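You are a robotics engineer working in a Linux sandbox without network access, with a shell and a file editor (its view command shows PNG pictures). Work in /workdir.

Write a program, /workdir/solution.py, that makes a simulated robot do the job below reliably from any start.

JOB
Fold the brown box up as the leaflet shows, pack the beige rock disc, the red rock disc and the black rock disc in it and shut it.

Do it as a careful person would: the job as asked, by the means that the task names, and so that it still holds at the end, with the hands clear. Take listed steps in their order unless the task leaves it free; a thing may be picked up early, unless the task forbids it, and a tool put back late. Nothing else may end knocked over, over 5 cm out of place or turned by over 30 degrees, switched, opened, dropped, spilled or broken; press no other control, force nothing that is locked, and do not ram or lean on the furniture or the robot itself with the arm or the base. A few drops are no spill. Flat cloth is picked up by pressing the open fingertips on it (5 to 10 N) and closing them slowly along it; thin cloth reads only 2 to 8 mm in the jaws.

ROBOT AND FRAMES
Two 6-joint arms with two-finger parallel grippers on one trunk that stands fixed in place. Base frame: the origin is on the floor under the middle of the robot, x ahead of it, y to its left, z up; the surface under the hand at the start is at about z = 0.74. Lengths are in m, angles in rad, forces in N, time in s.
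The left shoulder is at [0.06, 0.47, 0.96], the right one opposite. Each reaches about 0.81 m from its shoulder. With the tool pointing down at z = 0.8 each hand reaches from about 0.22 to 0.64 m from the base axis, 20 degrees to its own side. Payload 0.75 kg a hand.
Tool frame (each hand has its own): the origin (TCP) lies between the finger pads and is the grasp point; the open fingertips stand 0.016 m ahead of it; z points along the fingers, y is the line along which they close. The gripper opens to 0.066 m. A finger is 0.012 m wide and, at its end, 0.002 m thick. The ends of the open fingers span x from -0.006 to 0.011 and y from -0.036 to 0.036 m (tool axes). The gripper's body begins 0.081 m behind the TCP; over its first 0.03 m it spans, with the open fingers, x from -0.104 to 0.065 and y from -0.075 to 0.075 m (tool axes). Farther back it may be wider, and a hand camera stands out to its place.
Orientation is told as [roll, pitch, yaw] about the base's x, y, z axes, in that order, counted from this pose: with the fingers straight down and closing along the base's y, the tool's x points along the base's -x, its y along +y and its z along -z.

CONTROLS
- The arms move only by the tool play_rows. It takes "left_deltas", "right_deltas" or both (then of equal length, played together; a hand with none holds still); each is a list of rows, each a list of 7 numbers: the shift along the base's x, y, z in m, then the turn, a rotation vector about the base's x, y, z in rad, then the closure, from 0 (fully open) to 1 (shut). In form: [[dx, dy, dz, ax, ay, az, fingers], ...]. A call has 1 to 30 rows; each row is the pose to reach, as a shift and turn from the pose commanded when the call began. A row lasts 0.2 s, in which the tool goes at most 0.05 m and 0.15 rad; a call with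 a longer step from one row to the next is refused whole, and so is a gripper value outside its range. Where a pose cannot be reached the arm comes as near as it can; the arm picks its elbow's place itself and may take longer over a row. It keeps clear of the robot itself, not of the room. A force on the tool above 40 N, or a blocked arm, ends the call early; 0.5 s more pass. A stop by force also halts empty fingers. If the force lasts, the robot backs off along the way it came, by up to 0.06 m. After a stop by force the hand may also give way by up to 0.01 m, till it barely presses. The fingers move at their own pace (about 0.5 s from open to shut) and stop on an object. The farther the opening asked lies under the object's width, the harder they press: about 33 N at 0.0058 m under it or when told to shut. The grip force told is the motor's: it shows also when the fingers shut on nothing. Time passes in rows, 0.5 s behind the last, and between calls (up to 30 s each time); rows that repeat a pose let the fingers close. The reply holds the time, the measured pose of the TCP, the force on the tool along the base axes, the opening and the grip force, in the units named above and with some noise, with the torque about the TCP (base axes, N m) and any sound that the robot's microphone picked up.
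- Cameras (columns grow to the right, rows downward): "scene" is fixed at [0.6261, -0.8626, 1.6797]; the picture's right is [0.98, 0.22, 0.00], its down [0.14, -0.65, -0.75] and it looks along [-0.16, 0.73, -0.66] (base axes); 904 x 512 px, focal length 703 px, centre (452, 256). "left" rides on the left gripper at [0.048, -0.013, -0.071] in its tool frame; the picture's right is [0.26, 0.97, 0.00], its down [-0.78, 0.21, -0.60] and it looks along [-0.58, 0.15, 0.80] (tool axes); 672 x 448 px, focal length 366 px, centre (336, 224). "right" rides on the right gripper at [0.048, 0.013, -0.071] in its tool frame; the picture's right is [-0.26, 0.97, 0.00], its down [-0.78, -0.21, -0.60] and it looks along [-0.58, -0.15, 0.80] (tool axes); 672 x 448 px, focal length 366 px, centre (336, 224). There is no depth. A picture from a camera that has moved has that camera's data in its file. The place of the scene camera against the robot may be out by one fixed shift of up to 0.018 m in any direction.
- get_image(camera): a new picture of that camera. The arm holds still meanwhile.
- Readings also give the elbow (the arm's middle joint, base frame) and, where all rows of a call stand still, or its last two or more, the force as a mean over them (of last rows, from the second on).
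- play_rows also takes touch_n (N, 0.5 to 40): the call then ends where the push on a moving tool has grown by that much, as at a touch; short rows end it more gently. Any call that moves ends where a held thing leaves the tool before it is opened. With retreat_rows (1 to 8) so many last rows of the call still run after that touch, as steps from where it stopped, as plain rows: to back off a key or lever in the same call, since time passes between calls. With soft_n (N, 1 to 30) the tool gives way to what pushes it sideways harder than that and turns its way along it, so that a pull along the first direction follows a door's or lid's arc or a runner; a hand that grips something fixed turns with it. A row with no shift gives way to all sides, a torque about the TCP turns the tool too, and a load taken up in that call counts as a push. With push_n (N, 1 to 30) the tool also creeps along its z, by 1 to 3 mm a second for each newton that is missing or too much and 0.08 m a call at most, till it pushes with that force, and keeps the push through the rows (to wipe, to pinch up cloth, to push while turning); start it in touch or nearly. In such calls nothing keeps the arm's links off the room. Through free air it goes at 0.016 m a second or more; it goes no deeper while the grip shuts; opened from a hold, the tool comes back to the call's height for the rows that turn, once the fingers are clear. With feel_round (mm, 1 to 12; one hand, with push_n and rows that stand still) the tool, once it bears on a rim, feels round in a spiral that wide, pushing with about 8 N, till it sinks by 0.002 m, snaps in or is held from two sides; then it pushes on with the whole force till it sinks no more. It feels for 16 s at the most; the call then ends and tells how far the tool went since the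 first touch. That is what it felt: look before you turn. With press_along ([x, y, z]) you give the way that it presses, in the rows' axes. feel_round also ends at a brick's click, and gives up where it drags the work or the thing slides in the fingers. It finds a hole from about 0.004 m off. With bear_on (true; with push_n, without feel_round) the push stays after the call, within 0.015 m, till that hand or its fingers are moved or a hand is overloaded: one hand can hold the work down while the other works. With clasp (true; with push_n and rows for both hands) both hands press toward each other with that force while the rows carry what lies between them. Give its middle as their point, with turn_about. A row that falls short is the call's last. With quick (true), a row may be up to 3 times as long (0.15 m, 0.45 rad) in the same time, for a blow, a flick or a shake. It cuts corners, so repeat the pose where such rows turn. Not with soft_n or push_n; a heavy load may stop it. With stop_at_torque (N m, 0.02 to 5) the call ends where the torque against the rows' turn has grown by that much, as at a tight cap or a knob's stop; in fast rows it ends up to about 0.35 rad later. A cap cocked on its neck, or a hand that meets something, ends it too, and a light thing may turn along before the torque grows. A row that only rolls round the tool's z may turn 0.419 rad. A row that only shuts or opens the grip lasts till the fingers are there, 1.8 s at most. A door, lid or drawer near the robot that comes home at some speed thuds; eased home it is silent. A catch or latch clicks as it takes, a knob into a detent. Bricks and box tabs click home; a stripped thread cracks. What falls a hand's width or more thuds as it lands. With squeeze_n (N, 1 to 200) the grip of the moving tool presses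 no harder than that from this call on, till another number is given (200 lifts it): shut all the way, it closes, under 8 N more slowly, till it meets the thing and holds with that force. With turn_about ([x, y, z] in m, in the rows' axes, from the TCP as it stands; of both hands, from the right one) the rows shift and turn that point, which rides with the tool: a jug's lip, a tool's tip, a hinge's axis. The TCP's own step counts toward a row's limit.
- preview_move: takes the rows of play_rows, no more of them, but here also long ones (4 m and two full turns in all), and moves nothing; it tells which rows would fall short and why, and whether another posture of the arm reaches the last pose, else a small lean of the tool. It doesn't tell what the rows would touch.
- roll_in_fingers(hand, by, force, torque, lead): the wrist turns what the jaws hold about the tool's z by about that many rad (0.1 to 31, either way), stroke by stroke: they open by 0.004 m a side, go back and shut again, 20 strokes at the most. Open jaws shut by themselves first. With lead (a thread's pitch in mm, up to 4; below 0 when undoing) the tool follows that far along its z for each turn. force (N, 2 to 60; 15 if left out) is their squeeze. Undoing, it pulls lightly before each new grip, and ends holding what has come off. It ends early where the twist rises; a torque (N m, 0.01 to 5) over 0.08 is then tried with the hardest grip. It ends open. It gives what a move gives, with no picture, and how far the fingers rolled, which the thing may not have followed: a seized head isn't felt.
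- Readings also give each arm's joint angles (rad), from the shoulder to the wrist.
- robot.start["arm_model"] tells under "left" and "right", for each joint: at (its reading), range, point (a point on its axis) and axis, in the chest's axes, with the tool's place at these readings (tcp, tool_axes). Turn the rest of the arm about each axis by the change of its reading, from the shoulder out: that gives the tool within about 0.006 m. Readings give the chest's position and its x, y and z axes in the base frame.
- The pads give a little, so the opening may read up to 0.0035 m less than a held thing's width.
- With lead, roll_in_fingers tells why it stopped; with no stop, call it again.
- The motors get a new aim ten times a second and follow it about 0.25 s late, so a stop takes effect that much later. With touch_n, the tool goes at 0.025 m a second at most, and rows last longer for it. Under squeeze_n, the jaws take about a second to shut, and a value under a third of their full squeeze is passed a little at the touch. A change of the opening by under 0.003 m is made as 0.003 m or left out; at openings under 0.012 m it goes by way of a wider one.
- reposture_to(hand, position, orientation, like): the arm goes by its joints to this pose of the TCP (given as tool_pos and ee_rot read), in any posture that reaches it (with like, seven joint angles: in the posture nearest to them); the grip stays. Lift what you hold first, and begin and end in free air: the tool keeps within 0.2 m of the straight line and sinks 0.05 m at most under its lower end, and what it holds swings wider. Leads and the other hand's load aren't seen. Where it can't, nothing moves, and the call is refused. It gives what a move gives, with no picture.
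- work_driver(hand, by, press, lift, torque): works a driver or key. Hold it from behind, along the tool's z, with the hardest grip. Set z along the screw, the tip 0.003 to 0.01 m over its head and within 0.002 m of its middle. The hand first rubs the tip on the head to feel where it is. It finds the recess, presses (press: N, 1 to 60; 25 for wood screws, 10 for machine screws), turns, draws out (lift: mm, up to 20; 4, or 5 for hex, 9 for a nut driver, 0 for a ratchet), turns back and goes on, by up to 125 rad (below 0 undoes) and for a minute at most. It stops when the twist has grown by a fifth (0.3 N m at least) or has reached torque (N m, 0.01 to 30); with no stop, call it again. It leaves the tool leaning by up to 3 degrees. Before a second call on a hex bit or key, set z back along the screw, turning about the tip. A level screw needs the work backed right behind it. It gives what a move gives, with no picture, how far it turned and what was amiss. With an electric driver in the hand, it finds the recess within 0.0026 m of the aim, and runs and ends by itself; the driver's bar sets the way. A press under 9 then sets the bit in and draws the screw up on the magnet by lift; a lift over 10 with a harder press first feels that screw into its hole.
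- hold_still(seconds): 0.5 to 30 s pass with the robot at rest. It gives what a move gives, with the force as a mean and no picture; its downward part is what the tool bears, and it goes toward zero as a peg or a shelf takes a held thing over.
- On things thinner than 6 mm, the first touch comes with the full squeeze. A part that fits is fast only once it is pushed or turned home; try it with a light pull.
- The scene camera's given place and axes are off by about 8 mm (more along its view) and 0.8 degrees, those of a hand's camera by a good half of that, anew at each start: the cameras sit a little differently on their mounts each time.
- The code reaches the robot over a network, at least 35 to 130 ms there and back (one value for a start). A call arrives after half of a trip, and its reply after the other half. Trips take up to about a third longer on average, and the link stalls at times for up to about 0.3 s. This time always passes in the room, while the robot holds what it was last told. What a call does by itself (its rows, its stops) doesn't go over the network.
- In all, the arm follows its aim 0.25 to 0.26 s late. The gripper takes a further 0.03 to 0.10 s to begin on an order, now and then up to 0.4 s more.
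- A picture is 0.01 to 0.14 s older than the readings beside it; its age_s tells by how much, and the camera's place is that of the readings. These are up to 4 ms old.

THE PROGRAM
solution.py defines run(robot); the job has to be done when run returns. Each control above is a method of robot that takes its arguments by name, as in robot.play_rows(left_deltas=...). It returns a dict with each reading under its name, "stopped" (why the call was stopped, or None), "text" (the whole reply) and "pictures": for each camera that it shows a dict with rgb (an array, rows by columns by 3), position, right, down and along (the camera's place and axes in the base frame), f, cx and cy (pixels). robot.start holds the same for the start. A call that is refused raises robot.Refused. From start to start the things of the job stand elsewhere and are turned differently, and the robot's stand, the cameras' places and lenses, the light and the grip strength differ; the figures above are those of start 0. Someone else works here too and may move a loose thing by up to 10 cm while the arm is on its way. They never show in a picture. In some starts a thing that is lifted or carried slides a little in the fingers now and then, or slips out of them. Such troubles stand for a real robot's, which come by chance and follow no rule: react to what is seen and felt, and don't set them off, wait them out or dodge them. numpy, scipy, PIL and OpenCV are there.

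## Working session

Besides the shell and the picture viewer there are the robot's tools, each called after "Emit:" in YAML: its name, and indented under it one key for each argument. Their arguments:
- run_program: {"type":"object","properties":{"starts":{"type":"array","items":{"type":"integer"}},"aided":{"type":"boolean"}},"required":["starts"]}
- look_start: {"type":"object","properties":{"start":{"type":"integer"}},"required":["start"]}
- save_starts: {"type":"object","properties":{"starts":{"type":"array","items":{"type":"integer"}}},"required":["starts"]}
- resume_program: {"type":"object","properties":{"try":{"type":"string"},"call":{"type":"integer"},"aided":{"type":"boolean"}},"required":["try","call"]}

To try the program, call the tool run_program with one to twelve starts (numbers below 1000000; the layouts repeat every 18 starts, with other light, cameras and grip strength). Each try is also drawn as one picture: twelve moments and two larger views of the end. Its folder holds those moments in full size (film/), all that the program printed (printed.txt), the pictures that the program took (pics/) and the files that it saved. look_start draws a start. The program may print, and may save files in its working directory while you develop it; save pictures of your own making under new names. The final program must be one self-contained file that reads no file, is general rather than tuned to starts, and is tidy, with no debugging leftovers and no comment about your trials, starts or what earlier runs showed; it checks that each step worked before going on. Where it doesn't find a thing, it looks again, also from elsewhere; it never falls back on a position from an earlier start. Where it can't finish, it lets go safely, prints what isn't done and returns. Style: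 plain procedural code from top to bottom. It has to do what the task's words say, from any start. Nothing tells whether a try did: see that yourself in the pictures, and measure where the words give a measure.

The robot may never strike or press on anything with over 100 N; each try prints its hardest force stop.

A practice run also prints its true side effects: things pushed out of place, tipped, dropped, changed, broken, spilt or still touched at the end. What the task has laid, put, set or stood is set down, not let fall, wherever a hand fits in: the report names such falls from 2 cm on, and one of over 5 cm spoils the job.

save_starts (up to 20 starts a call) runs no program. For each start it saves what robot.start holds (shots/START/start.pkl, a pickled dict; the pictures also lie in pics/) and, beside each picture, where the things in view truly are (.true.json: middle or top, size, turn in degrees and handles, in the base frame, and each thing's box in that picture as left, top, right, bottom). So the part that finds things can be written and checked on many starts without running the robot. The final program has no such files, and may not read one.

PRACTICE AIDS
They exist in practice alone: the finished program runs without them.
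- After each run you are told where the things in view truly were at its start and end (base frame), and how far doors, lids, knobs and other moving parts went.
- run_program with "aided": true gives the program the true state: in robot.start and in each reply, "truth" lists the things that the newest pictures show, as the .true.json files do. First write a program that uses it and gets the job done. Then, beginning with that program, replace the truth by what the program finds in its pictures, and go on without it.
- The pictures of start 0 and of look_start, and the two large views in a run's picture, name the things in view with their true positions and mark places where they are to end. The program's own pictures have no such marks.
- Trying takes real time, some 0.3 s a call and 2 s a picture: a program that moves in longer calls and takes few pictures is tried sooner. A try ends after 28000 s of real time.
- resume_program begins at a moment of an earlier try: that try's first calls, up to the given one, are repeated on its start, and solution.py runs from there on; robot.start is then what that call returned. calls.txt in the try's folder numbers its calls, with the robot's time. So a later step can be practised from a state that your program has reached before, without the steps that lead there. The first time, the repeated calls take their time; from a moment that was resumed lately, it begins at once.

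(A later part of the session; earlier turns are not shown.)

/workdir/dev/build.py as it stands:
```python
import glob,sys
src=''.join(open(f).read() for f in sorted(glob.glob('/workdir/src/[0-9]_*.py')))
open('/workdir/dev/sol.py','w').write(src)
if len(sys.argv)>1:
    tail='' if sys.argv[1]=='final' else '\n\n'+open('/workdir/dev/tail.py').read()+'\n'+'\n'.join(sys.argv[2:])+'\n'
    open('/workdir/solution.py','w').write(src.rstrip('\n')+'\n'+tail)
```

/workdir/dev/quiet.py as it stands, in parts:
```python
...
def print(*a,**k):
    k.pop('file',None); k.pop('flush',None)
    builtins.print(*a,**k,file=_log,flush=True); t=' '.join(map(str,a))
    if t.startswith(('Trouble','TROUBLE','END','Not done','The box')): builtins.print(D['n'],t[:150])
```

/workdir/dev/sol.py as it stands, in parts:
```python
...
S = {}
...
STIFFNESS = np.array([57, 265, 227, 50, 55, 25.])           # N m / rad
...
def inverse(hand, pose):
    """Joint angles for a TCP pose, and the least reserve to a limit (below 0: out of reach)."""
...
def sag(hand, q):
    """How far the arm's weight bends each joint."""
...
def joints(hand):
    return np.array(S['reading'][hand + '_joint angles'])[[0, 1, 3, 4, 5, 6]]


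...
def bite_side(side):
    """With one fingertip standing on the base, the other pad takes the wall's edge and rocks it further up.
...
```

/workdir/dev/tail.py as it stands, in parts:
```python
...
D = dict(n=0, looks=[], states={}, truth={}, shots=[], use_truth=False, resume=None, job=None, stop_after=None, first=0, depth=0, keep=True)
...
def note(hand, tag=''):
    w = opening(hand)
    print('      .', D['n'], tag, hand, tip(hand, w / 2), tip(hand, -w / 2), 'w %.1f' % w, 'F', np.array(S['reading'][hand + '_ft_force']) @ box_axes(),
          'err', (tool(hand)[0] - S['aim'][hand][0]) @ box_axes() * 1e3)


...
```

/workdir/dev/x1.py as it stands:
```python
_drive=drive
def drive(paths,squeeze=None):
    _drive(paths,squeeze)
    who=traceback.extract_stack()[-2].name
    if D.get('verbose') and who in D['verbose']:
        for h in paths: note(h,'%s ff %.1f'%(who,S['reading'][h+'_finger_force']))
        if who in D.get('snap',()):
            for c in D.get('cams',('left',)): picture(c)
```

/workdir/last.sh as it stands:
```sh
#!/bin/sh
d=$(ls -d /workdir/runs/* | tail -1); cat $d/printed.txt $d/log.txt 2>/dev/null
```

Emit:
run_program:
  starts: [110,113,115,117]
  aided: true

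```text
start 110: the program ran to its end; ended at 962 s after 485 calls; force stops 2, the hardest at 70 N; side effects: none; picture: runs/114_start110/film.png
truly, at the start (base frame, m): brown box middle [0.322, 0.18, 0.741], turned -48.0 degrees; rock disc middle [0.471, -0.029, 0.753], turned -138.0 degrees; brown box inside top [0.323, 0.181, 0.743], turned -48.0 degrees; rock disc middle [0.539, -0.072, 0.753], turned -123.0 degrees; rock disc middle [0.606, -0.115, 0.753], turned -108.0 degrees; brown box back wall middle [0.383, 0.235, 0.741], turned to -0.0 degrees (shut 90.0, open 0.0); brown box lid middle [0.441, 0.288, 0.741], turned to -0.0 degrees (shut 90.0, open 0.0); brown box left back ear middle [0.304, 0.323, 0.741], turned to 0.0 degrees (shut 90.0, open 0.0); brown box left side middle [0.242, 0.268, 0.741], turned to 0.0 degrees (shut 90.0, open 0.0); brown box right back ear middle [0.462, 0.147, 0.741], turned to 0.0 degrees (shut 90.0, open 0.0); brown box right side middle [0.401, 0.092, 0.741], turned to 0.0 degrees (shut 90.0, open 0.0); brown box front wall middle [0.26, 0.124, 0.741], turned to -0.0 degrees (shut 90.0, open 0.0); brown box left lid wing middle [0.371, 0.37, 0.741], turned to 0.0 degrees (shut 90.0, open 0.0); brown box right lid wing middle [0.515, 0.209, 0.741], turned to 0.0 degrees (shut 90.0, open 0.0); brown box wall top middle [0.241, 0.107, 0.741], turned to -0.0 degrees (shut 90.0, open 0.0); brown box left front ear middle [0.179, 0.21, 0.741], turned to -0.0 degrees (shut 90.0, open 0.0)
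truly, at the end (base frame, m): brown box inside top [0.319, 0.098, 0.743], turned -24.0 degrees; brown box back wall middle [0.344, 0.154, 0.763], turned to 87.3 degrees (shut 90.0, open 0.0); brown box left lid wing middle [0.236, 0.139, 0.766], turned to 89.0 degrees (shut 90.0, open 0.0); brown box lid middle [0.321, 0.103, 0.781], turned to 95.8 degrees (shut 90.0, open 0.0); brown box left side middle [0.23, 0.135, 0.763], turned to 90.7 degrees (shut 90.0, open 0.0); brown box wall top middle [0.295, 0.043, 0.784], turned to 92.1 degrees (shut 90.0, open 0.0); brown box right lid wing middle [0.405, 0.064, 0.766], turned to 88.7 degrees (shut 90.0, open 0.0); brown box left front ear middle [0.231, 0.071, 0.763], turned to 89.6 degrees (shut 90.0, open 0.0); brown box right side middle [0.407, 0.057, 0.763], turned to 89.8 degrees (shut 90.0, open 0.0); brown box lid flap middle [0.298, 0.051, 0.761], turned to 83.6 degrees (shut 90.0, open 0.0); disc box leaflet middle [0.706, 0.441, 0.873], turned -49.0 degrees; brown box inner wall middle [0.296, 0.046, 0.763], turned to 87.0 degrees (shut 90.0, open 0.0); brown box front wall middle [0.293, 0.04, 0.763], turned to 89.3 degrees (shut 90.0, open 0.0)
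truly, parts that move: brown box back wall turns from 90 (shut) to 0 (open) degrees: -0 at the start, -0.3 to 87.5 on the way, 87.3 at the end; brown box lid turns from 90 (shut) to 0 (open) degrees: -0 at the start, -0 to 95.8 on the way, 95.8 at the end; brown box left back ear turns from 90 (shut) to 0 (open) degrees: 0 at the start, -72.6 to 152.6 on the way, 89.4 at the end; brown box left side turns from 90 (shut) to 0 (open) degrees: 0 at the start, 0 to 160.6 on the way, 90.7 at the end; brown box right back ear turns from 90 (shut) to 0 (open) degrees: 0 at the start, -48.3 to 154.1 on the way, 89.3 at the end; brown box right side turns from 90 (shut) to 0 (open) degrees: 0 at the start, 0 to 153.9 on the way, 89.8 at the end; brown box front wall turns from 90 (shut) to 0 (open) degrees: -0 at the start, -2.7 to 90.9 on the way, 89.3 at the end; brown box left lid wing turns from 90 (shut) to 0 (open) degrees: 0 at the start, -1 to 130.8 on the way, 89 at the end
56 Trouble while folding the sides: stopped in row 3 (left hand): the force on the tool passed its limit at 41 N (the readings are from after the stop); 
84 Trouble while folding the sides: stopped in row 3 (left hand): the force on the tool passed its limit at 70 N (the readings are from after the stop); 
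485 The box is folded, packed and shut.
485 END calls 485 t 961.7

start 113: the program ran to its end; ended at 894 s after 432 calls; force stops 0; side effects: none; picture: runs/114_start113/film.png
truly, at the start (base frame, m): brown box middle [0.335, 0.1, 0.741], turned -54.0 degrees; rock disc middle [0.61, -0.196, 0.753], turned 49.0 degrees; brown box inside top [0.337, 0.101, 0.743], turned -54.0 degrees; rock disc middle [0.539, -0.161, 0.753], turned 64.0 degrees; rock disc middle [0.467, -0.126, 0.753], turned 79.0 degrees; brown box front wall middle [0.268, 0.05, 0.741], turned to -0.0 degrees (shut 90.0, open 0.0); brown box wall top middle [0.248, 0.036, 0.741], turned to -0.0 degrees (shut 90.0, open 0.0); brown box inner wall middle [0.229, 0.021, 0.741], turned to 0.0 degrees (shut 90.0, open 0.0); disc tray middle [0.539, -0.161, 0.744], turned 64.0 degrees; brown box right front ear middle [0.337, -0.046, 0.741], turned to -0.0 degrees (shut 90.0, open 0.0); brown box left front ear middle [0.197, 0.144, 0.741], turned to -0.0 degrees (shut 90.0, open 0.0); brown box left side middle [0.265, 0.195, 0.741], turned to 0.0 degrees (shut 90.0, open 0.0); brown box right side middle [0.405, 0.005, 0.741], turned to 0.0 degrees (shut 90.0, open 0.0); brown box back wall middle [0.402, 0.149, 0.741], turned to -0.0 degrees (shut 90.0, open 0.0); brown box left back ear middle [0.332, 0.244, 0.741], turned to 0.0 degrees (shut 90.0, open 0.0); brown box right back ear middle [0.472, 0.054, 0.741], turned to 0.0 degrees (shut 90.0, open 0.0)
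truly, at the end (base frame, m): brown box inside top [0.319, 0.097, 0.743], turned -25.0 degrees; brown box back wall middle [0.345, 0.152, 0.763], turned to 87.3 degrees (shut 90.0, open 0.0); brown box left lid wing middle [0.237, 0.139, 0.766], turned to 89.7 degrees (shut 90.0, open 0.0); brown box lid middle [0.321, 0.102, 0.781], turned to 95.8 degrees (shut 90.0, open 0.0); brown box left side middle [0.231, 0.136, 0.763], turned to 91.0 degrees (shut 90.0, open 0.0); disc box leaflet middle [0.67, 0.406, 0.873], turned -43.0 degrees; brown box wall top middle [0.293, 0.042, 0.784], turned to 93.9 degrees (shut 90.0, open 0.0); brown box right lid wing middle [0.404, 0.061, 0.766], turned to 88.8 degrees (shut 90.0, open 0.0); brown box left front ear middle [0.231, 0.072, 0.763], turned to 89.6 degrees (shut 90.0, open 0.0); disc tray middle [0.539, -0.16, 0.744], turned 64.0 degrees; brown box right side middle [0.405, 0.054, 0.763], turned to 89.8 degrees (shut 90.0, open 0.0); brown box lid flap middle [0.296, 0.05, 0.761], turned to 83.7 degrees (shut 90.0, open 0.0); brown box inner wall middle [0.294, 0.046, 0.763], turned to 85.2 degrees (shut 90.0, open 0.0); brown box front wall middle [0.291, 0.039, 0.763], turned to 89.3 degrees (shut 90.0, open 0.0)
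truly, parts that move: brown box front wall turns from 90 (shut) to 0 (open) degrees: -0 at the start, -2 to 90.8 on the way, 89.3 at the end; brown box wall top turns from 90 (shut) to 0 (open) degrees: -0 at the start, -0.2 to 98.7 on the way, 93.9 at the end; brown box inner wall turns from 90 (shut) to 0 (open) degrees: 0 at the start, 0 to 108.7 on the way, 85.2 at the end; brown box right front ear turns from 90 (shut) to 0 (open) degrees: -0 at the start, -47.2 to 145.1 on the way, 89.5 at the end; brown box left front ear turns from 90 (shut) to 0 (open) degrees: -0 at the start, -49.3 to 149.4 on the way, 89.6 at the end; brown box left side turns from 90 (shut) to 0 (open) degrees: 0 at the start, 0 to 153.8 on the way, 91 at the end; brown box right side turns from 90 (shut) to 0 (open) degrees: 0 at the start, 0 to 153.6 on the way, 89.8 at the end; brown box back wall turns from 90 (shut) to 0 (open) degrees: -0 at the start, -0.5 to 87.8 on the way, 87.3 at the end
432 The box is folded, packed and shut.
432 END calls 432 t 893.5

start 115: the program ran to its end; ended at 705 s after 344 calls; force stops 0; side effects: none; picture: runs/114_start115/film.png
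truly, at the start (base frame, m): brown box middle [0.37, 0.092, 0.741], turned -44.0 degrees; rock disc middle [0.583, -0.309, 0.753], turned 33.0 degrees; brown box inside top [0.371, 0.093, 0.743], turned -44.0 degrees; rock disc middle [0.523, -0.256, 0.753], turned 48.0 degrees; rock disc middle [0.464, -0.203, 0.753], turned 63.0 degrees; disc tray middle [0.523, -0.256, 0.744], turned 48.0 degrees; brown box left front ear middle [0.226, 0.112, 0.741], turned to -0.0 degrees (shut 90.0, open 0.0); brown box front wall middle [0.312, 0.032, 0.741], turned to -0.0 degrees (shut 90.0, open 0.0); brown box wall top middle [0.295, 0.014, 0.741], turned to -0.0 degrees (shut 90.0, open 0.0); brown box inner wall middle [0.278, -0.004, 0.741], turned to 0.0 degrees (shut 90.0, open 0.0); brown box left side middle [0.285, 0.174, 0.741], turned to 0.0 degrees (shut 90.0, open 0.0); brown box right front ear middle [0.395, -0.052, 0.741], turned to -0.0 degrees (shut 90.0, open 0.0); brown box left back ear middle [0.342, 0.233, 0.741], turned to 0.0 degrees (shut 90.0, open 0.0); brown box back wall middle [0.428, 0.151, 0.741], turned to -0.0 degrees (shut 90.0, open 0.0); brown box right side middle [0.455, 0.009, 0.741], turned to 0.0 degrees (shut 90.0, open 0.0); brown box right back ear middle [0.512, 0.069, 0.741], turned to 0.0 degrees (shut 90.0, open 0.0)
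truly, at the end (base frame, m): brown box middle [0.333, 0.063, 0.741], turned -27.0 degrees; rock disc middle [0.583, -0.309, 0.753], turned 33.0 degrees; brown box inside top [0.334, 0.064, 0.743], turned -27.0 degrees; rock disc middle [0.523, -0.256, 0.753], turned 48.0 degrees; rock disc middle [0.464, -0.203, 0.753], turned 63.0 degrees; brown box lid flap middle [0.393, 0.183, 0.893], turned to -1.2 degrees (shut 90.0, open 0.0); brown box left lid wing middle [0.294, 0.191, 0.831], turned to 89.6 degrees (shut 90.0, open 0.0); brown box lid middle [0.383, 0.163, 0.823], turned to 32.1 degrees (shut 90.0, open 0.0); brown box left back ear middle [0.295, 0.148, 0.763], turned to 86.7 degrees (shut 90.0, open 0.0); brown box right lid wing middle [0.479, 0.115, 0.826], turned to 0.1 degrees (shut 90.0, open 0.0); brown box back wall middle [0.368, 0.133, 0.755], turned to 40.1 degrees (shut 90.0, open 0.0); disc tray middle [0.523, -0.256, 0.744], turned 48.0 degrees; brown box left side middle [0.247, 0.106, 0.763], turned to 90.8 degrees (shut 90.0, open 0.0); brown box right back ear middle [0.423, 0.083, 0.762], turned to 90.9 degrees (shut 90.0, open 0.0); brown box wall top middle [0.307, 0.01, 0.784], turned to 93.2 degrees (shut 90.0, open 0.0)
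truly, parts that move: brown box left front ear turns from 90 (shut) to 0 (open) degrees: -0 at the start, -62.7 to 140.8 on the way, 89.6 at the end; brown box front wall turns from 90 (shut) to 0 (open) degrees: -0 at the start, -1.5 to 91.1 on the way, 89.3 at the end; brown box wall top turns from 90 (shut) to 0 (open) degrees: -0 at the start, -0.2 to 98.7 on the way, 93.2 at the end; brown box inner wall turns from 90 (shut) to 0 (open) degrees: 0 at the start, 0 to 108.6 on the way, 85.8 at the end; brown box left side turns from 90 (shut) to 0 (open) degrees: 0 at the start, 0 to 157.8 on the way, 90.8 at the end; brown box right front ear turns from 90 (shut) to 0 (open) degrees: -0 at the start, -54.9 to 145.7 on the way, 89.6 at the end; brown box left back ear turns from 90 (shut) to 0 (open) degrees: 0 at the start, -63.2 to 153 on the way, 86.7 at the end; brown box back wall turns from 90 (shut) to 0 (open) degrees: -0 at the start, -0.5 to 43.5 on the way, 40.1 at the end
310 Trouble while folding the wings and the flap: a pose is out of the left arm's reach
317 Trouble while folding the wings and the flap: a pose is out of the left arm's reach
323 Trouble while folding the wings and the flap: a pose is out of the left arm's reach
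329 Trouble while folding the wings and the flap: a pose is out of the left arm's reach
335 Trouble while folding the wings and the flap: a pose is out of the left arm's reach
341 Trouble while folding the wings and the flap: a pose is out of the left arm's reach
344 Not done: folding the wings and the flap, packing the discs, shutting the box
344 END calls 344 t 705.2

start 117: the program ran to its end; ended at 879 s after 460 calls; force stops 0; side effects: none; picture: runs/114_start117/film.png
truly, at the start (base frame, m): brown box middle [0.294, 0.091, 0.741], turned -36.0 degrees; rock disc middle [0.619, -0.18, 0.753], turned 59.0 degrees; brown box inside top [0.295, 0.093, 0.743], turned -36.0 degrees; rock disc middle [0.542, -0.157, 0.753], turned 74.0 degrees; rock disc middle [0.465, -0.135, 0.753], turned 89.0 degrees; brown box back wall middle [0.343, 0.159, 0.741], turned to -0.0 degrees (shut 90.0, open 0.0); brown box lid middle [0.389, 0.222, 0.741], turned to -0.0 degrees (shut 90.0, open 0.0); brown box right back ear middle [0.438, 0.089, 0.741], turned to 0.0 degrees (shut 90.0, open 0.0); brown box right side middle [0.389, 0.022, 0.741], turned to 0.0 degrees (shut 90.0, open 0.0); brown box left back ear middle [0.247, 0.228, 0.741], turned to 0.0 degrees (shut 90.0, open 0.0); brown box left side middle [0.198, 0.161, 0.741], turned to 0.0 degrees (shut 90.0, open 0.0); brown box front wall middle [0.245, 0.024, 0.741], turned to -0.0 degrees (shut 90.0, open 0.0); brown box right lid wing middle [0.477, 0.16, 0.741], turned to 0.0 degrees (shut 90.0, open 0.0); brown box left lid wing middle [0.303, 0.287, 0.741], turned to 0.0 degrees (shut 90.0, open 0.0); brown box wall top middle [0.23, 0.004, 0.741], turned to -0.0 degrees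 (shut 90.0, open 0.0); brown box right front ear middle [0.339, -0.047, 0.741], turned to -0.0 degrees (shut 90.0, open 0.0)
truly, at the end (base frame, m): brown box middle [0.334, 0.059, 0.741], turned -26.0 degrees; rock disc middle [0.619, -0.18, 0.753], turned 59.0 degrees; brown box inside top [0.335, 0.061, 0.743], turned -26.0 degrees; rock disc middle [0.542, -0.157, 0.753], turned 74.0 degrees; rock disc middle [0.465, -0.135, 0.753], turned 89.0 degrees; brown box lid flap middle [0.395, 0.182, 0.893], turned to -1.3 degrees (shut 90.0, open 0.0); brown box left lid wing middle [0.296, 0.188, 0.831], turned to 90.9 degrees (shut 90.0, open 0.0); brown box lid middle [0.384, 0.16, 0.823], turned to 30.6 degrees (shut 90.0, open 0.0); brown box left back ear middle [0.296, 0.144, 0.762], turned to 89.4 degrees (shut 90.0, open 0.0); brown box right lid wing middle [0.481, 0.113, 0.826], turned to 0.3 degrees (shut 90.0, open 0.0); brown box back wall middle [0.369, 0.129, 0.756], turned to 40.6 degrees (shut 90.0, open 0.0); brown box left side middle [0.248, 0.102, 0.763], turned to 91.7 degrees (shut 90.0, open 0.0); brown box right back ear middle [0.425, 0.081, 0.762], turned to 87.0 degrees (shut 90.0, open 0.0); disc tray middle [0.542, -0.157, 0.744], turned 74.0 degrees
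truly, parts that move: brown box back wall turns from 90 (shut) to 0 (open) degrees: -0 at the start, -0.3 to 85.7 on the way, 40.6 at the end; brown box lid turns from 90 (shut) to 0 (open) degrees: -0 at the start, -0 to 63 on the way, 30.6 at the end; brown box right back ear turns from 90 (shut) to 0 (open) degrees: 0 at the start, -46.3 to 149 on the way, 87 at the end; brown box right side turns from 90 (shut) to 0 (open) degrees: 0 at the start, 0 to 153.3 on the way, 91.1 at the end; brown box left back ear turns from 90 (shut) to 0 (open) degrees: 0 at the start, -47.9 to 151.2 on the way, 89.4 at the end; brown box left side turns from 90 (shut) to 0 (open) degrees: 0 at the start, 0 to 153.4 on the way, 91.7 at the end; brown box front wall turns from 90 (shut) to 0 (open) degrees: -0 at the start, -1.4 to 90.8 on the way, 89.3 at the end; brown box right lid wing turns from 90 (shut) to 0 (open) degrees: 0 at the start, 0 to 0.3 on the way, 0.3 at the end
153 Trouble while folding the sides: the left side does not come up
426 Trouble while folding the wings and the flap: a pose is out of the left arm's reach
433 Trouble while folding the wings and the flap: a pose is out of the left arm's reach
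439 Trouble while folding the wings and the flap: a pose is out of the left arm's reach
445 Trouble while folding the wings and the flap: a pose is out of the left arm's reach
451 Trouble while folding the wings and the flap: a pose is out of the left arm's reach
457 Trouble while folding the wings and the flap: a pose is out of the left arm's reach
460 Not done: folding the wings and the flap, packing the discs, shutting the box
460 END calls 460 t 879.0
```

```bash
cd /workdir && sed -n '1,32p' runs/114_start110/log.txt | cut -c1-200; echo; sed -n '1,62p' runs/114_start117/log.txt | cut -c1-200; grep -A4 "fold_lid" runs/114_start115/log.txt | head -8 | cut -c1-200
```

```text
6 t=8 survey()
7 t=8 overlook('left', [0.346, 0.227, 0.74], 0.4)
calibrated {'left': array([ 1.9,  0.9, -0.7, -5. ,  0.2,  0.4]), 'right': array([-0.9,  0.4, -0.5,  1.8,  1.6, -0.1])} [320.6 181.3 -48.3] [-1.   1.3 -0.2]
    42 look moved [0.1 0.  0.1] err [-0.9  1.3 -0.2]  cpu 0.4
42 t=69 fold_sides()
    44 look moved [-0.   0.1 -0. ] err [-0.9  1.4 -0.2]  cpu 0.7
45 t=69 hold('right', (100, -75), [(140, 30), (120, 30), (100, 35), (140, 20), (120, 20), (105, 45)], 44, 14)
49 t=83 bite_side('left',)
      >> 56 play_rows stopped in row 3 (left hand): the force on the tool passed its limit at 41 N (the readings are from after the stop); the commanded pose is now the measured one []
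Trouble while folding the sides: stopped in row 3 (left hand): the force on the tool passed its limit at 41 N (the readings are from after the stop); the commanded pose is now the measured one
56 t=93 withdraw()
    69 look moved [0.1 0.  0. ] err [-0.9  1.6 -0.3]  cpu 0.4
69 t=111 fold_sides()
    71 look moved [0. 0. 0.] err [-0.9  1.6 -0.3]  cpu 0.7
72 t=111 hold('right', (100, -75), [(140, 30), (120, 30), (100, 35), (140, 20), (120, 20), (105, 45)], 44, 14)
77 t=122 bite_side('left',)
      >> 84 play_rows stopped in row 3 (left hand): the force on the tool passed its limit at 70 N (the readings are from after the stop); the commanded pose is now the measured one []
Trouble while folding the sides: stopped in row 3 (left hand): the force on the tool passed its limit at 70 N (the readings are from after the stop); the commanded pose is now the measured one
84 t=132 withdraw()
    97 look moved [ 1.1 -1.  -0.1] err [-0.7  1.5 -0.2]  cpu 0.4
97 t=150 fold_sides()
    99 look moved [-0.  0. -0.] err [-0.7  1.5 -0.2]  cpu 0.7
100 t=150 hold('right', (100, -75), [(140, 30), (120, 30), (100, 35), (140, 20), (120, 20), (105, 45)], 44, 14)
105 t=162 bite_side('left',)
    114 look moved [ 0.3  0.3 -0.2] err [-0.8  1.8 -0.2] left 22 cpu 0.7
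114 t=178 bite_side('left',)
    125 look moved [ 0.6 -0.6 -0.3] err [-1.2  1.6 -0.3] left 71 cpu 1.4
128 t=206 carry([0.38, 0.18, -30.002],)
      grip left 1.9 [-0.1 -0.1 -0.9]
135 t=217 overlook('left', [0.38, 0.18, 0.74], np.float64(0.2541065045927653))
    138 look moved [ 2.9 -0.3 -5.6] err [-1.1  1.7 -0.1] left 40(+31), left front ear -4 cpu 2.4 [0.81, 0.81, 0.81, 0.85, 0.85, 0.85]
140 t=227 hold('right', (15, -125), [(115, 48)], 50, 12)

6 t=9 survey()
7 t=9 overlook('left', [0.284, 0.164, 0.74], 0.4)
calibrated {'left': array([-0. , -0.3,  0.6,  0.2,  0.4, -1.8]), 'right': array([ 0.5,  0.1, -0.2, -0.6,  0.9, -0.8])} [288.9  90.9 -36.2] [-4.9 -0.5 -0.2]
    42 look moved [-0.2  0.2 -0. ] err [-5.3 -0.  -0.2]  cpu 0.4
42 t=66 fold_sides()
    44 look moved [-0.1  0.1 -0. ] err [-5.5  0.1 -0.3]  cpu 0.7
45 t=66 drag([0.36, 0.09, -36.306],)
    53 look moved [-6.  -5.2  1. ] err [-5.  -0.6 -0.3]  cpu 0.4
54 t=84 hold('right', (100, -75), [(140, 30), (120, 30), (100, 35), (140, 20), (120, 20), (105, 45)], 44, 14)
59 t=96 bite_side('left',)
    67 look moved [0.4 0.8 0.1] err [-4.9 -0.8 -0.1]  cpu 0.7
67 t=112 bite_side('left',)
    75 look moved [0.1 0.  0.1] err [-4.8 -0.8 -0.1]  cpu 0.6
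75 t=128 bite_side('left',)
    84 look moved [ 0.   0.1 -0. ] err [-4.7 -0.7 -0.1]  cpu 0.7
84 t=144 bite_side('left',)
    93 look moved [0.1 0.1 0. ] err [-5.3 -0.6 -0. ]  cpu 0.7
93 t=161 bite_side('left',)
    101 look moved [ 0. -0.  0.] err [-5.2 -0.6 -0. ]  cpu 0.7
101 t=177 bite_side('left',)
    109 look moved [-0.   0.1  0. ] err [-5.2 -0.5 -0. ]  cpu 0.6
109 t=193 bite_side('left',)
    120 look moved [0.1 0.  0. ] err [-5.2 -0.5 -0. ]  cpu 0.6
120 t=212 bite_side('left',)
    131 look moved [ 0.1 -0.1  0. ] err [-5.  -0.6  0. ] left 23 cpu 0.6
131 t=231 bite_side('left',)
    142 look moved [ 0.2 -0.1  0. ] err [-5.  -0.9 -0.1] left 27 cpu 0.6
142 t=251 bite_side('left',)
    153 look moved [ 0.1 -0.1  0. ] err [-4.9 -1.  -0. ] left 46 cpu 0.6
Trouble while folding the sides: the left side does not come up
153 t=270 withdraw()
    162 look moved [0.4 0.2 0.1] err [-4.7 -0.9  0.2]  cpu 0.4
162 t=287 fold_sides()
164 t=287 overlook('left', [0.355, 0.086, 0.74], np.float64(0.24610438832409315))
    167 look moved [-0.  -0.1 -0. ] err [-4.9 -0.9  0.1]  cpu 1.4
168 t=291 hold('right', (100, -75), [(140, 30), (120, 30), (100, 35), (140, 20), (120, 20), (105, 45)], 44, 14)
173 t=303 bite_side('left',)
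    183 look moved [0.4 0.2 0.1] err [-4.8 -1.  -0.1] left 76 cpu 0.7
186 t=333 carry([0.38, 0.16, -24.002],)
      grip left 1.8 [-0.8 -1.   0.3]
    194 look moved [ 0.2 -1.1 -0.1] err [-4.8 -0.9 -0.2]  cpu 0.4
196 t=357 hold('right', (15, -125), [(115, 48)], 50, 12)
199 t=366 bite_side('right',)
    210 look moved [-5.4  1.5  1.7] err [-4.7 -0.9 -0.1] right 16 cpu 0.7
210 t=388 bite_side('right',)
    220 look moved [-3.6  1.   1.1] err [-4.7 -1.1 -0.2] right 22 cpu 0.6
220 t=406 bite_side('right',)
    231 look moved [-5.1  1.5  1.7] err [-4.8 -1.1  0. ] right 33 cpu 0.6
231 t=425 bite_side('right',)
    242 look moved [ 0.2 -0.1 -0. ] err [-4.8 -1.   0.1] right 51 cpu 0.6
242 t=444 bite_side('right',)
    254 look moved [-0.4  0.2  0.1] err [-4.8 -1.  -0.1] right 76 cpu 0.7
254 t=468 crease_side('left', 15)
    263 look moved [ 0.1 -0.2  0.1] err [-4.7 -1.2 -0. ] left 91, left front ear -22, left back ear -22 cpu 1.2
263 t=492 crease_side('right', 15)
    271 look moved [-0.1  0.1 -0.1] err [-4.7 -1.1 -0.1] right 90, right front ear -20, right back ear -20 cpu 1.2
    273 look moved [-0.  0. -0.] err [-4.8 -1.1 -0.1]  cpu 0.4
273 t=516 fold_ears()
273 t=516 roll_ear('left', 'back')
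      grip left 2.1 [-1.6 -0.3 -2.1]
    285 look moved [-0.2  0.1  0.1] err [-5. -1.  0.] left back ear 84, left 88 cpu 1.2
285 t=545 tuck_ear('left', 'back', 168)
308 t=671 fold_lid()
310 t=677 carry([0.315, 0.095, -26.002],)
Trouble while folding the wings and the flap: a pose is out of the left arm's reach
310 t=677 withdraw()
    316 look moved [ 0.3  0.2 -0.1] err [ 0.2 -0.8 -0.2] left back ear 87(-3) cpu 0.4
316 t=682 fold_lid()
317 t=682 carry([0.315, 0.095, -26.002],)
Trouble while folding the wings and the flap: a pose is out of the left arm's reach
```

```bash
cd /workdir && cat > dev/x4a.py <<'EOF'
D['resume']=('114_start110',77)
def job():
    def d(paths,squeeze=None):
        who=traceback.extract_stack()[-2].name
        path=paths['left']
        parts=[path[k:k+1] for k in range(len(path))] if who=='bite_side' and len(path)>12 else [path]
        for part in parts:
            try: _drive({'left':part},squeeze)
            finally:
                q=inverse('left',S['command']['left'])[0]; a=joints('left')
                note('left','%s n=%d ff %.1f'%(who,len(part),S['reading']['left_finger_force'])); print('            tau',(q-a+sag('left',a))*STIFFNESS,'sense',S['sense']['left'],'bias',S['bias']['left']*1e3, 'q',a)
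    globals()['drive']=d
    bite_side('left')
D['job']=job
EOF
python3 dev/build.py dev "$(cat dev/x1.py dev/x4a.py)"; sed -n '77,85p' runs/114_start110/calls.txt
```

```text
77 122.1 s play_rows
78 125.1 s play_rows
79 126.1 s play_rows
80 127.0 s play_rows
81 128.0 s play_rows
82 129.7 s play_rows
83 131.5 s play_rows
84 132.5 s play_rows
85 133.5 s hold_still
```

Emit:
resume_program:
  try: "114_start110"
  call: 77
  aided: true

```text
start 110: the program ran to its end; ended at 131 s after 6 calls; force stops 2, the hardest at 41 N; side effects: disc box is still touched; disc box front is still touched; picture: runs/115_start110/film.png
truly, at the start (base frame, m): brown box middle [0.322, 0.18, 0.741], turned -48.0 degrees; rock disc middle [0.471, -0.029, 0.753], turned -138.0 degrees; brown box inside top [0.323, 0.181, 0.743], turned -48.0 degrees; rock disc middle [0.539, -0.072, 0.753], turned -123.0 degrees; rock disc middle [0.606, -0.115, 0.753], turned -108.0 degrees; brown box back wall middle [0.383, 0.235, 0.741], turned to -0.0 degrees (shut 90.0, open 0.0); brown box lid middle [0.441, 0.288, 0.741], turned to -0.0 degrees (shut 90.0, open 0.0); brown box left back ear middle [0.304, 0.323, 0.741], turned to 0.0 degrees (shut 90.0, open 0.0); brown box left side middle [0.242, 0.268, 0.741], turned to 0.0 degrees (shut 90.0, open 0.0); brown box right back ear middle [0.462, 0.147, 0.741], turned to 0.0 degrees (shut 90.0, open 0.0); brown box right side middle [0.401, 0.092, 0.741], turned to 0.0 degrees (shut 90.0, open 0.0); brown box front wall middle [0.26, 0.124, 0.741], turned to -0.0 degrees (shut 90.0, open 0.0); brown box left lid wing middle [0.371, 0.37, 0.741], turned to 0.0 degrees (shut 90.0, open 0.0); brown box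 right lid wing middle [0.515, 0.209, 0.741], turned to 0.0 degrees (shut 90.0, open 0.0); brown box wall top middle [0.241, 0.107, 0.741], turned to -0.0 degrees (shut 90.0, open 0.0); brown box left front ear middle [0.179, 0.21, 0.741], turned to -0.0 degrees (shut 90.0, open 0.0)
truly, at the end (base frame, m): brown box middle [0.322, 0.181, 0.742], turned -48.0 degrees; rock disc middle [0.471, -0.029, 0.753], turned -138.0 degrees; brown box inside top [0.323, 0.182, 0.743], turned -48.0 degrees; rock disc middle [0.539, -0.072, 0.753], turned -123.0 degrees; rock disc middle [0.606, -0.115, 0.753], turned -108.0 degrees; brown box left side middle [0.242, 0.268, 0.742], turned to 0.0 degrees (shut 90.0, open 0.0); brown box right front ear middle [0.337, 0.036, 0.742], turned to 0.0 degrees (shut 90.0, open 0.0); brown box left back ear middle [0.304, 0.323, 0.742], turned to 0.0 degrees (shut 90.0, open 0.0); brown box right side middle [0.401, 0.093, 0.741], turned to -0.0 degrees (shut 90.0, open 0.0); brown box front wall middle [0.26, 0.125, 0.741], turned to -0.0 degrees (shut 90.0, open 0.0); brown box wall top middle [0.241, 0.108, 0.742], turned to 0.2 degrees (shut 90.0, open 0.0); brown box inner wall middle [0.223, 0.092, 0.742], turned to -0.0 degrees (shut 90.0, open 0.0); brown box back wall middle [0.383, 0.236, 0.742], turned to -0.0 degrees (shut 90.0, open 0.0); brown box left lid wing middle [0.371, 0.37, 0.742], turned to -0.0 degrees (shut 90.0, open 0.0); brown box right back ear middle [0.462, 0.148, 0.742], turned to 0.0 degrees (shut 90.0, open 0.0); brown box lid middle [0.441, 0.289, 0.742], turned to 0.0 degrees (shut 90.0, open 0.0)
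truly, parts that move: brown box back wall turns from 90 (shut) to 0 (open) degrees: -0 at the start, -0 to -0 on the way, -0 at the end; brown box lid turns from 90 (shut) to 0 (open) degrees: -0 at the start, -0 to -0 on the way, 0 at the end; brown box left back ear turns from 90 (shut) to 0 (open) degrees: 0 at the start, 0 to 0 on the way, 0 at the end; brown box left side turns from 90 (shut) to 0 (open) degrees: 0 at the start, 0 to 0 on the way, 0 at the end; brown box right back ear turns from 90 (shut) to 0 (open) degrees: 0 at the start, 0 to 0 on the way, 0 at the end; brown box right side turns from 90 (shut) to 0 (open) degrees: 0 at the start, 0 to 0 on the way, -0 at the end; brown box front wall turns from 90 (shut) to 0 (open) degrees: -0 at the start, -0 to -0 on the way, -0 at the end; brown box left lid wing turns from 90 (shut) to 0 (open) degrees: 0 at the start, 0 to 0 on the way, -0 at the end
77 t=122 bite_side('left',)
      . 78 travel n=11 ff 0.1 left [-146.6   -0.1    7.9] [-80.7  -0.5  11. ] w 66.0 F [ 1.8 -0.   2.7] err [-1.8 -0.2  1. ]
            tau [ 0.3  4.4  1.3  0.2 -0.6  0.1] sense [ 1.  1.  1.  1. -1. -1.] bias [ 1.9 -1.3  2.4 -1.1 -0.1  0.7] q [0.6 0.3 2.4 0.5 0.5 1. ]
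      . 79 trim n=2 ff 0.1 left [-144.     0.2    5.4] [-78.1   0.5   8.7] w 66.0 F [-1.6  1.   2.7] err [ 0.7  0.4 -1.3]
            tau [ 0.4  2.8 -0.1  0.2 -0.7  0.1] sense [ 1.  1. -1.  1. -1.  1.] bias [  3.7   4.5   0.3   3.  -10.1   3.5] q [0.6 0.3 2.4 0.5 0.4 1. ]
      . 80 trim n=2 ff 0.1 left [-142.1    0.1    7.6] [-76.2   0.7  11.7] w 66.0 F [ 3.4  0.3 -2.6] err [2.4 0.3 1.3]
            tau [ 0.3 -1.8  1.6  0.  -0.2 -0. ] sense [ 1. -1.  1.  1. -1.  1.] bias [  4.7   2.    1.9   1.9 -10.4   2.4] q [0.7 0.3 2.4 0.5 0.4 1. ]
      . 81 trim n=2 ff 0.1 left [-146.4    0.2    5.5] [-80.5  -0.7   8.8] w 66.0 F [ 0.2 -0.5  2.1] err [-1.6 -0.3 -1.2]
            tau [ 0.2  3.7  1.1  0.1 -0.2  0.2] sense [ 1.  1.  1. -1.  1. -1.] bias [ 3.7  3.7  1.6  0.7 -7.4  0.4] q [0.7 0.3 2.4 0.5 0.4 1. ]
      . 82 press n=6 ff 0.0 left [-148.8   -0.4    0.5] [-83.1   0.2   3.2] w 65.7 F [-1.8  1.4 32.5] err [-4.1 -0.1  0.5]
            tau [ 0.5 10.   2.  -0.1 -0.6 -0.2] sense [ 1.   1.   1.  -0.7  0.2  0. ] bias [ 3.7  3.7  1.6  0.7 -7.4  0.4] q [0.6 0.3 2.4 0.5 0.4 1. ]
      >> 83 play_rows stopped in row 2 (left hand): the force on the tool passed its limit at 41 N (the readings are from after the stop); the commanded pose is now the measured one []
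      . 83 bite_side n=6 ff 0.3 left [-146.8   -0.9    1.1] [-85.2  -0.4   3.6] w 61.7 F [ 1.1 -1.   0.7] err [-6.6 -0.6  0.9]
            tau [-0. -0. -0. -0.  0.  0.] sense [ 1.  1. -1. -1.  1.  1.] bias [ 3.7  3.7  1.6  0.7 -7.4  0.4] q [0.6 0.3 2.4 0.5 0.4 1. ]
TROUBLE stopped in row 2 (left hand): the force on the tool passed its limit at 41 N (the readings are from after the stop); the commanded pose is now the measured one
END calls 83 t 130.5
```

```bash
cd /workdir && ./last.sh | cut -c1-190 | head -60
```

```text
77 t=122 bite_side('left',)
      . 78 travel n=11 ff 0.1 left [-146.6   -0.1    7.9] [-80.7  -0.5  11. ] w 66.0 F [ 1.8 -0.   2.7] err [-1.8 -0.2  1. ]
            tau [ 0.3  4.4  1.3  0.2 -0.6  0.1] sense [ 1.  1.  1.  1. -1. -1.] bias [ 1.9 -1.3  2.4 -1.1 -0.1  0.7] q [0.6 0.3 2.4 0.5 0.5 1. ]
      . 79 trim n=2 ff 0.1 left [-144.     0.2    5.4] [-78.1   0.5   8.7] w 66.0 F [-1.6  1.   2.7] err [ 0.7  0.4 -1.3]
            tau [ 0.4  2.8 -0.1  0.2 -0.7  0.1] sense [ 1.  1. -1.  1. -1.  1.] bias [  3.7   4.5   0.3   3.  -10.1   3.5] q [0.6 0.3 2.4 0.5 0.4 1. ]
      . 80 trim n=2 ff 0.1 left [-142.1    0.1    7.6] [-76.2   0.7  11.7] w 66.0 F [ 3.4  0.3 -2.6] err [2.4 0.3 1.3]
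            tau [ 0.3 -1.8  1.6  0.  -0.2 -0. ] sense [ 1. -1.  1.  1. -1.  1.] bias [  4.7   2.    1.9   1.9 -10.4   2.4] q [0.7 0.3 2.4 0.5 0.4 1. ]
      . 81 trim n=2 ff 0.1 left [-146.4    0.2    5.5] [-80.5  -0.7   8.8] w 66.0 F [ 0.2 -0.5  2.1] err [-1.6 -0.3 -1.2]
            tau [ 0.2  3.7  1.1  0.1 -0.2  0.2] sense [ 1.  1.  1. -1.  1. -1.] bias [ 3.7  3.7  1.6  0.7 -7.4  0.4] q [0.7 0.3 2.4 0.5 0.4 1. ]
      . 82 press n=6 ff 0.0 left [-148.8   -0.4    0.5] [-83.1   0.2   3.2] w 65.7 F [-1.8  1.4 32.5] err [-4.1 -0.1  0.5]
            tau [ 0.5 10.   2.  -0.1 -0.6 -0.2] sense [ 1.   1.   1.  -0.7  0.2  0. ] bias [ 3.7  3.7  1.6  0.7 -7.4  0.4] q [0.6 0.3 2.4 0.5 0.4 1. ]
      >> 83 play_rows stopped in row 2 (left hand): the force on the tool passed its limit at 41 N (the readings are from after the stop); the commanded pose is now the measured one []
      . 83 bite_side n=6 ff 0.3 left [-146.8   -0.9    1.1] [-85.2  -0.4   3.6] w 61.7 F [ 1.1 -1.   0.7] err [-6.6 -0.6  0.9]
            tau [-0. -0. -0. -0.  0.  0.] sense [ 1.  1. -1. -1.  1.  1.] bias [ 3.7  3.7  1.6  0.7 -7.4  0.4] q [0.6 0.3 2.4 0.5 0.4 1. ]
TROUBLE stopped in row 2 (left hand): the force on the tool passed its limit at 41 N (the readings are from after the stop); the commanded pose is now the measured one
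END calls 83 t 130.5
```

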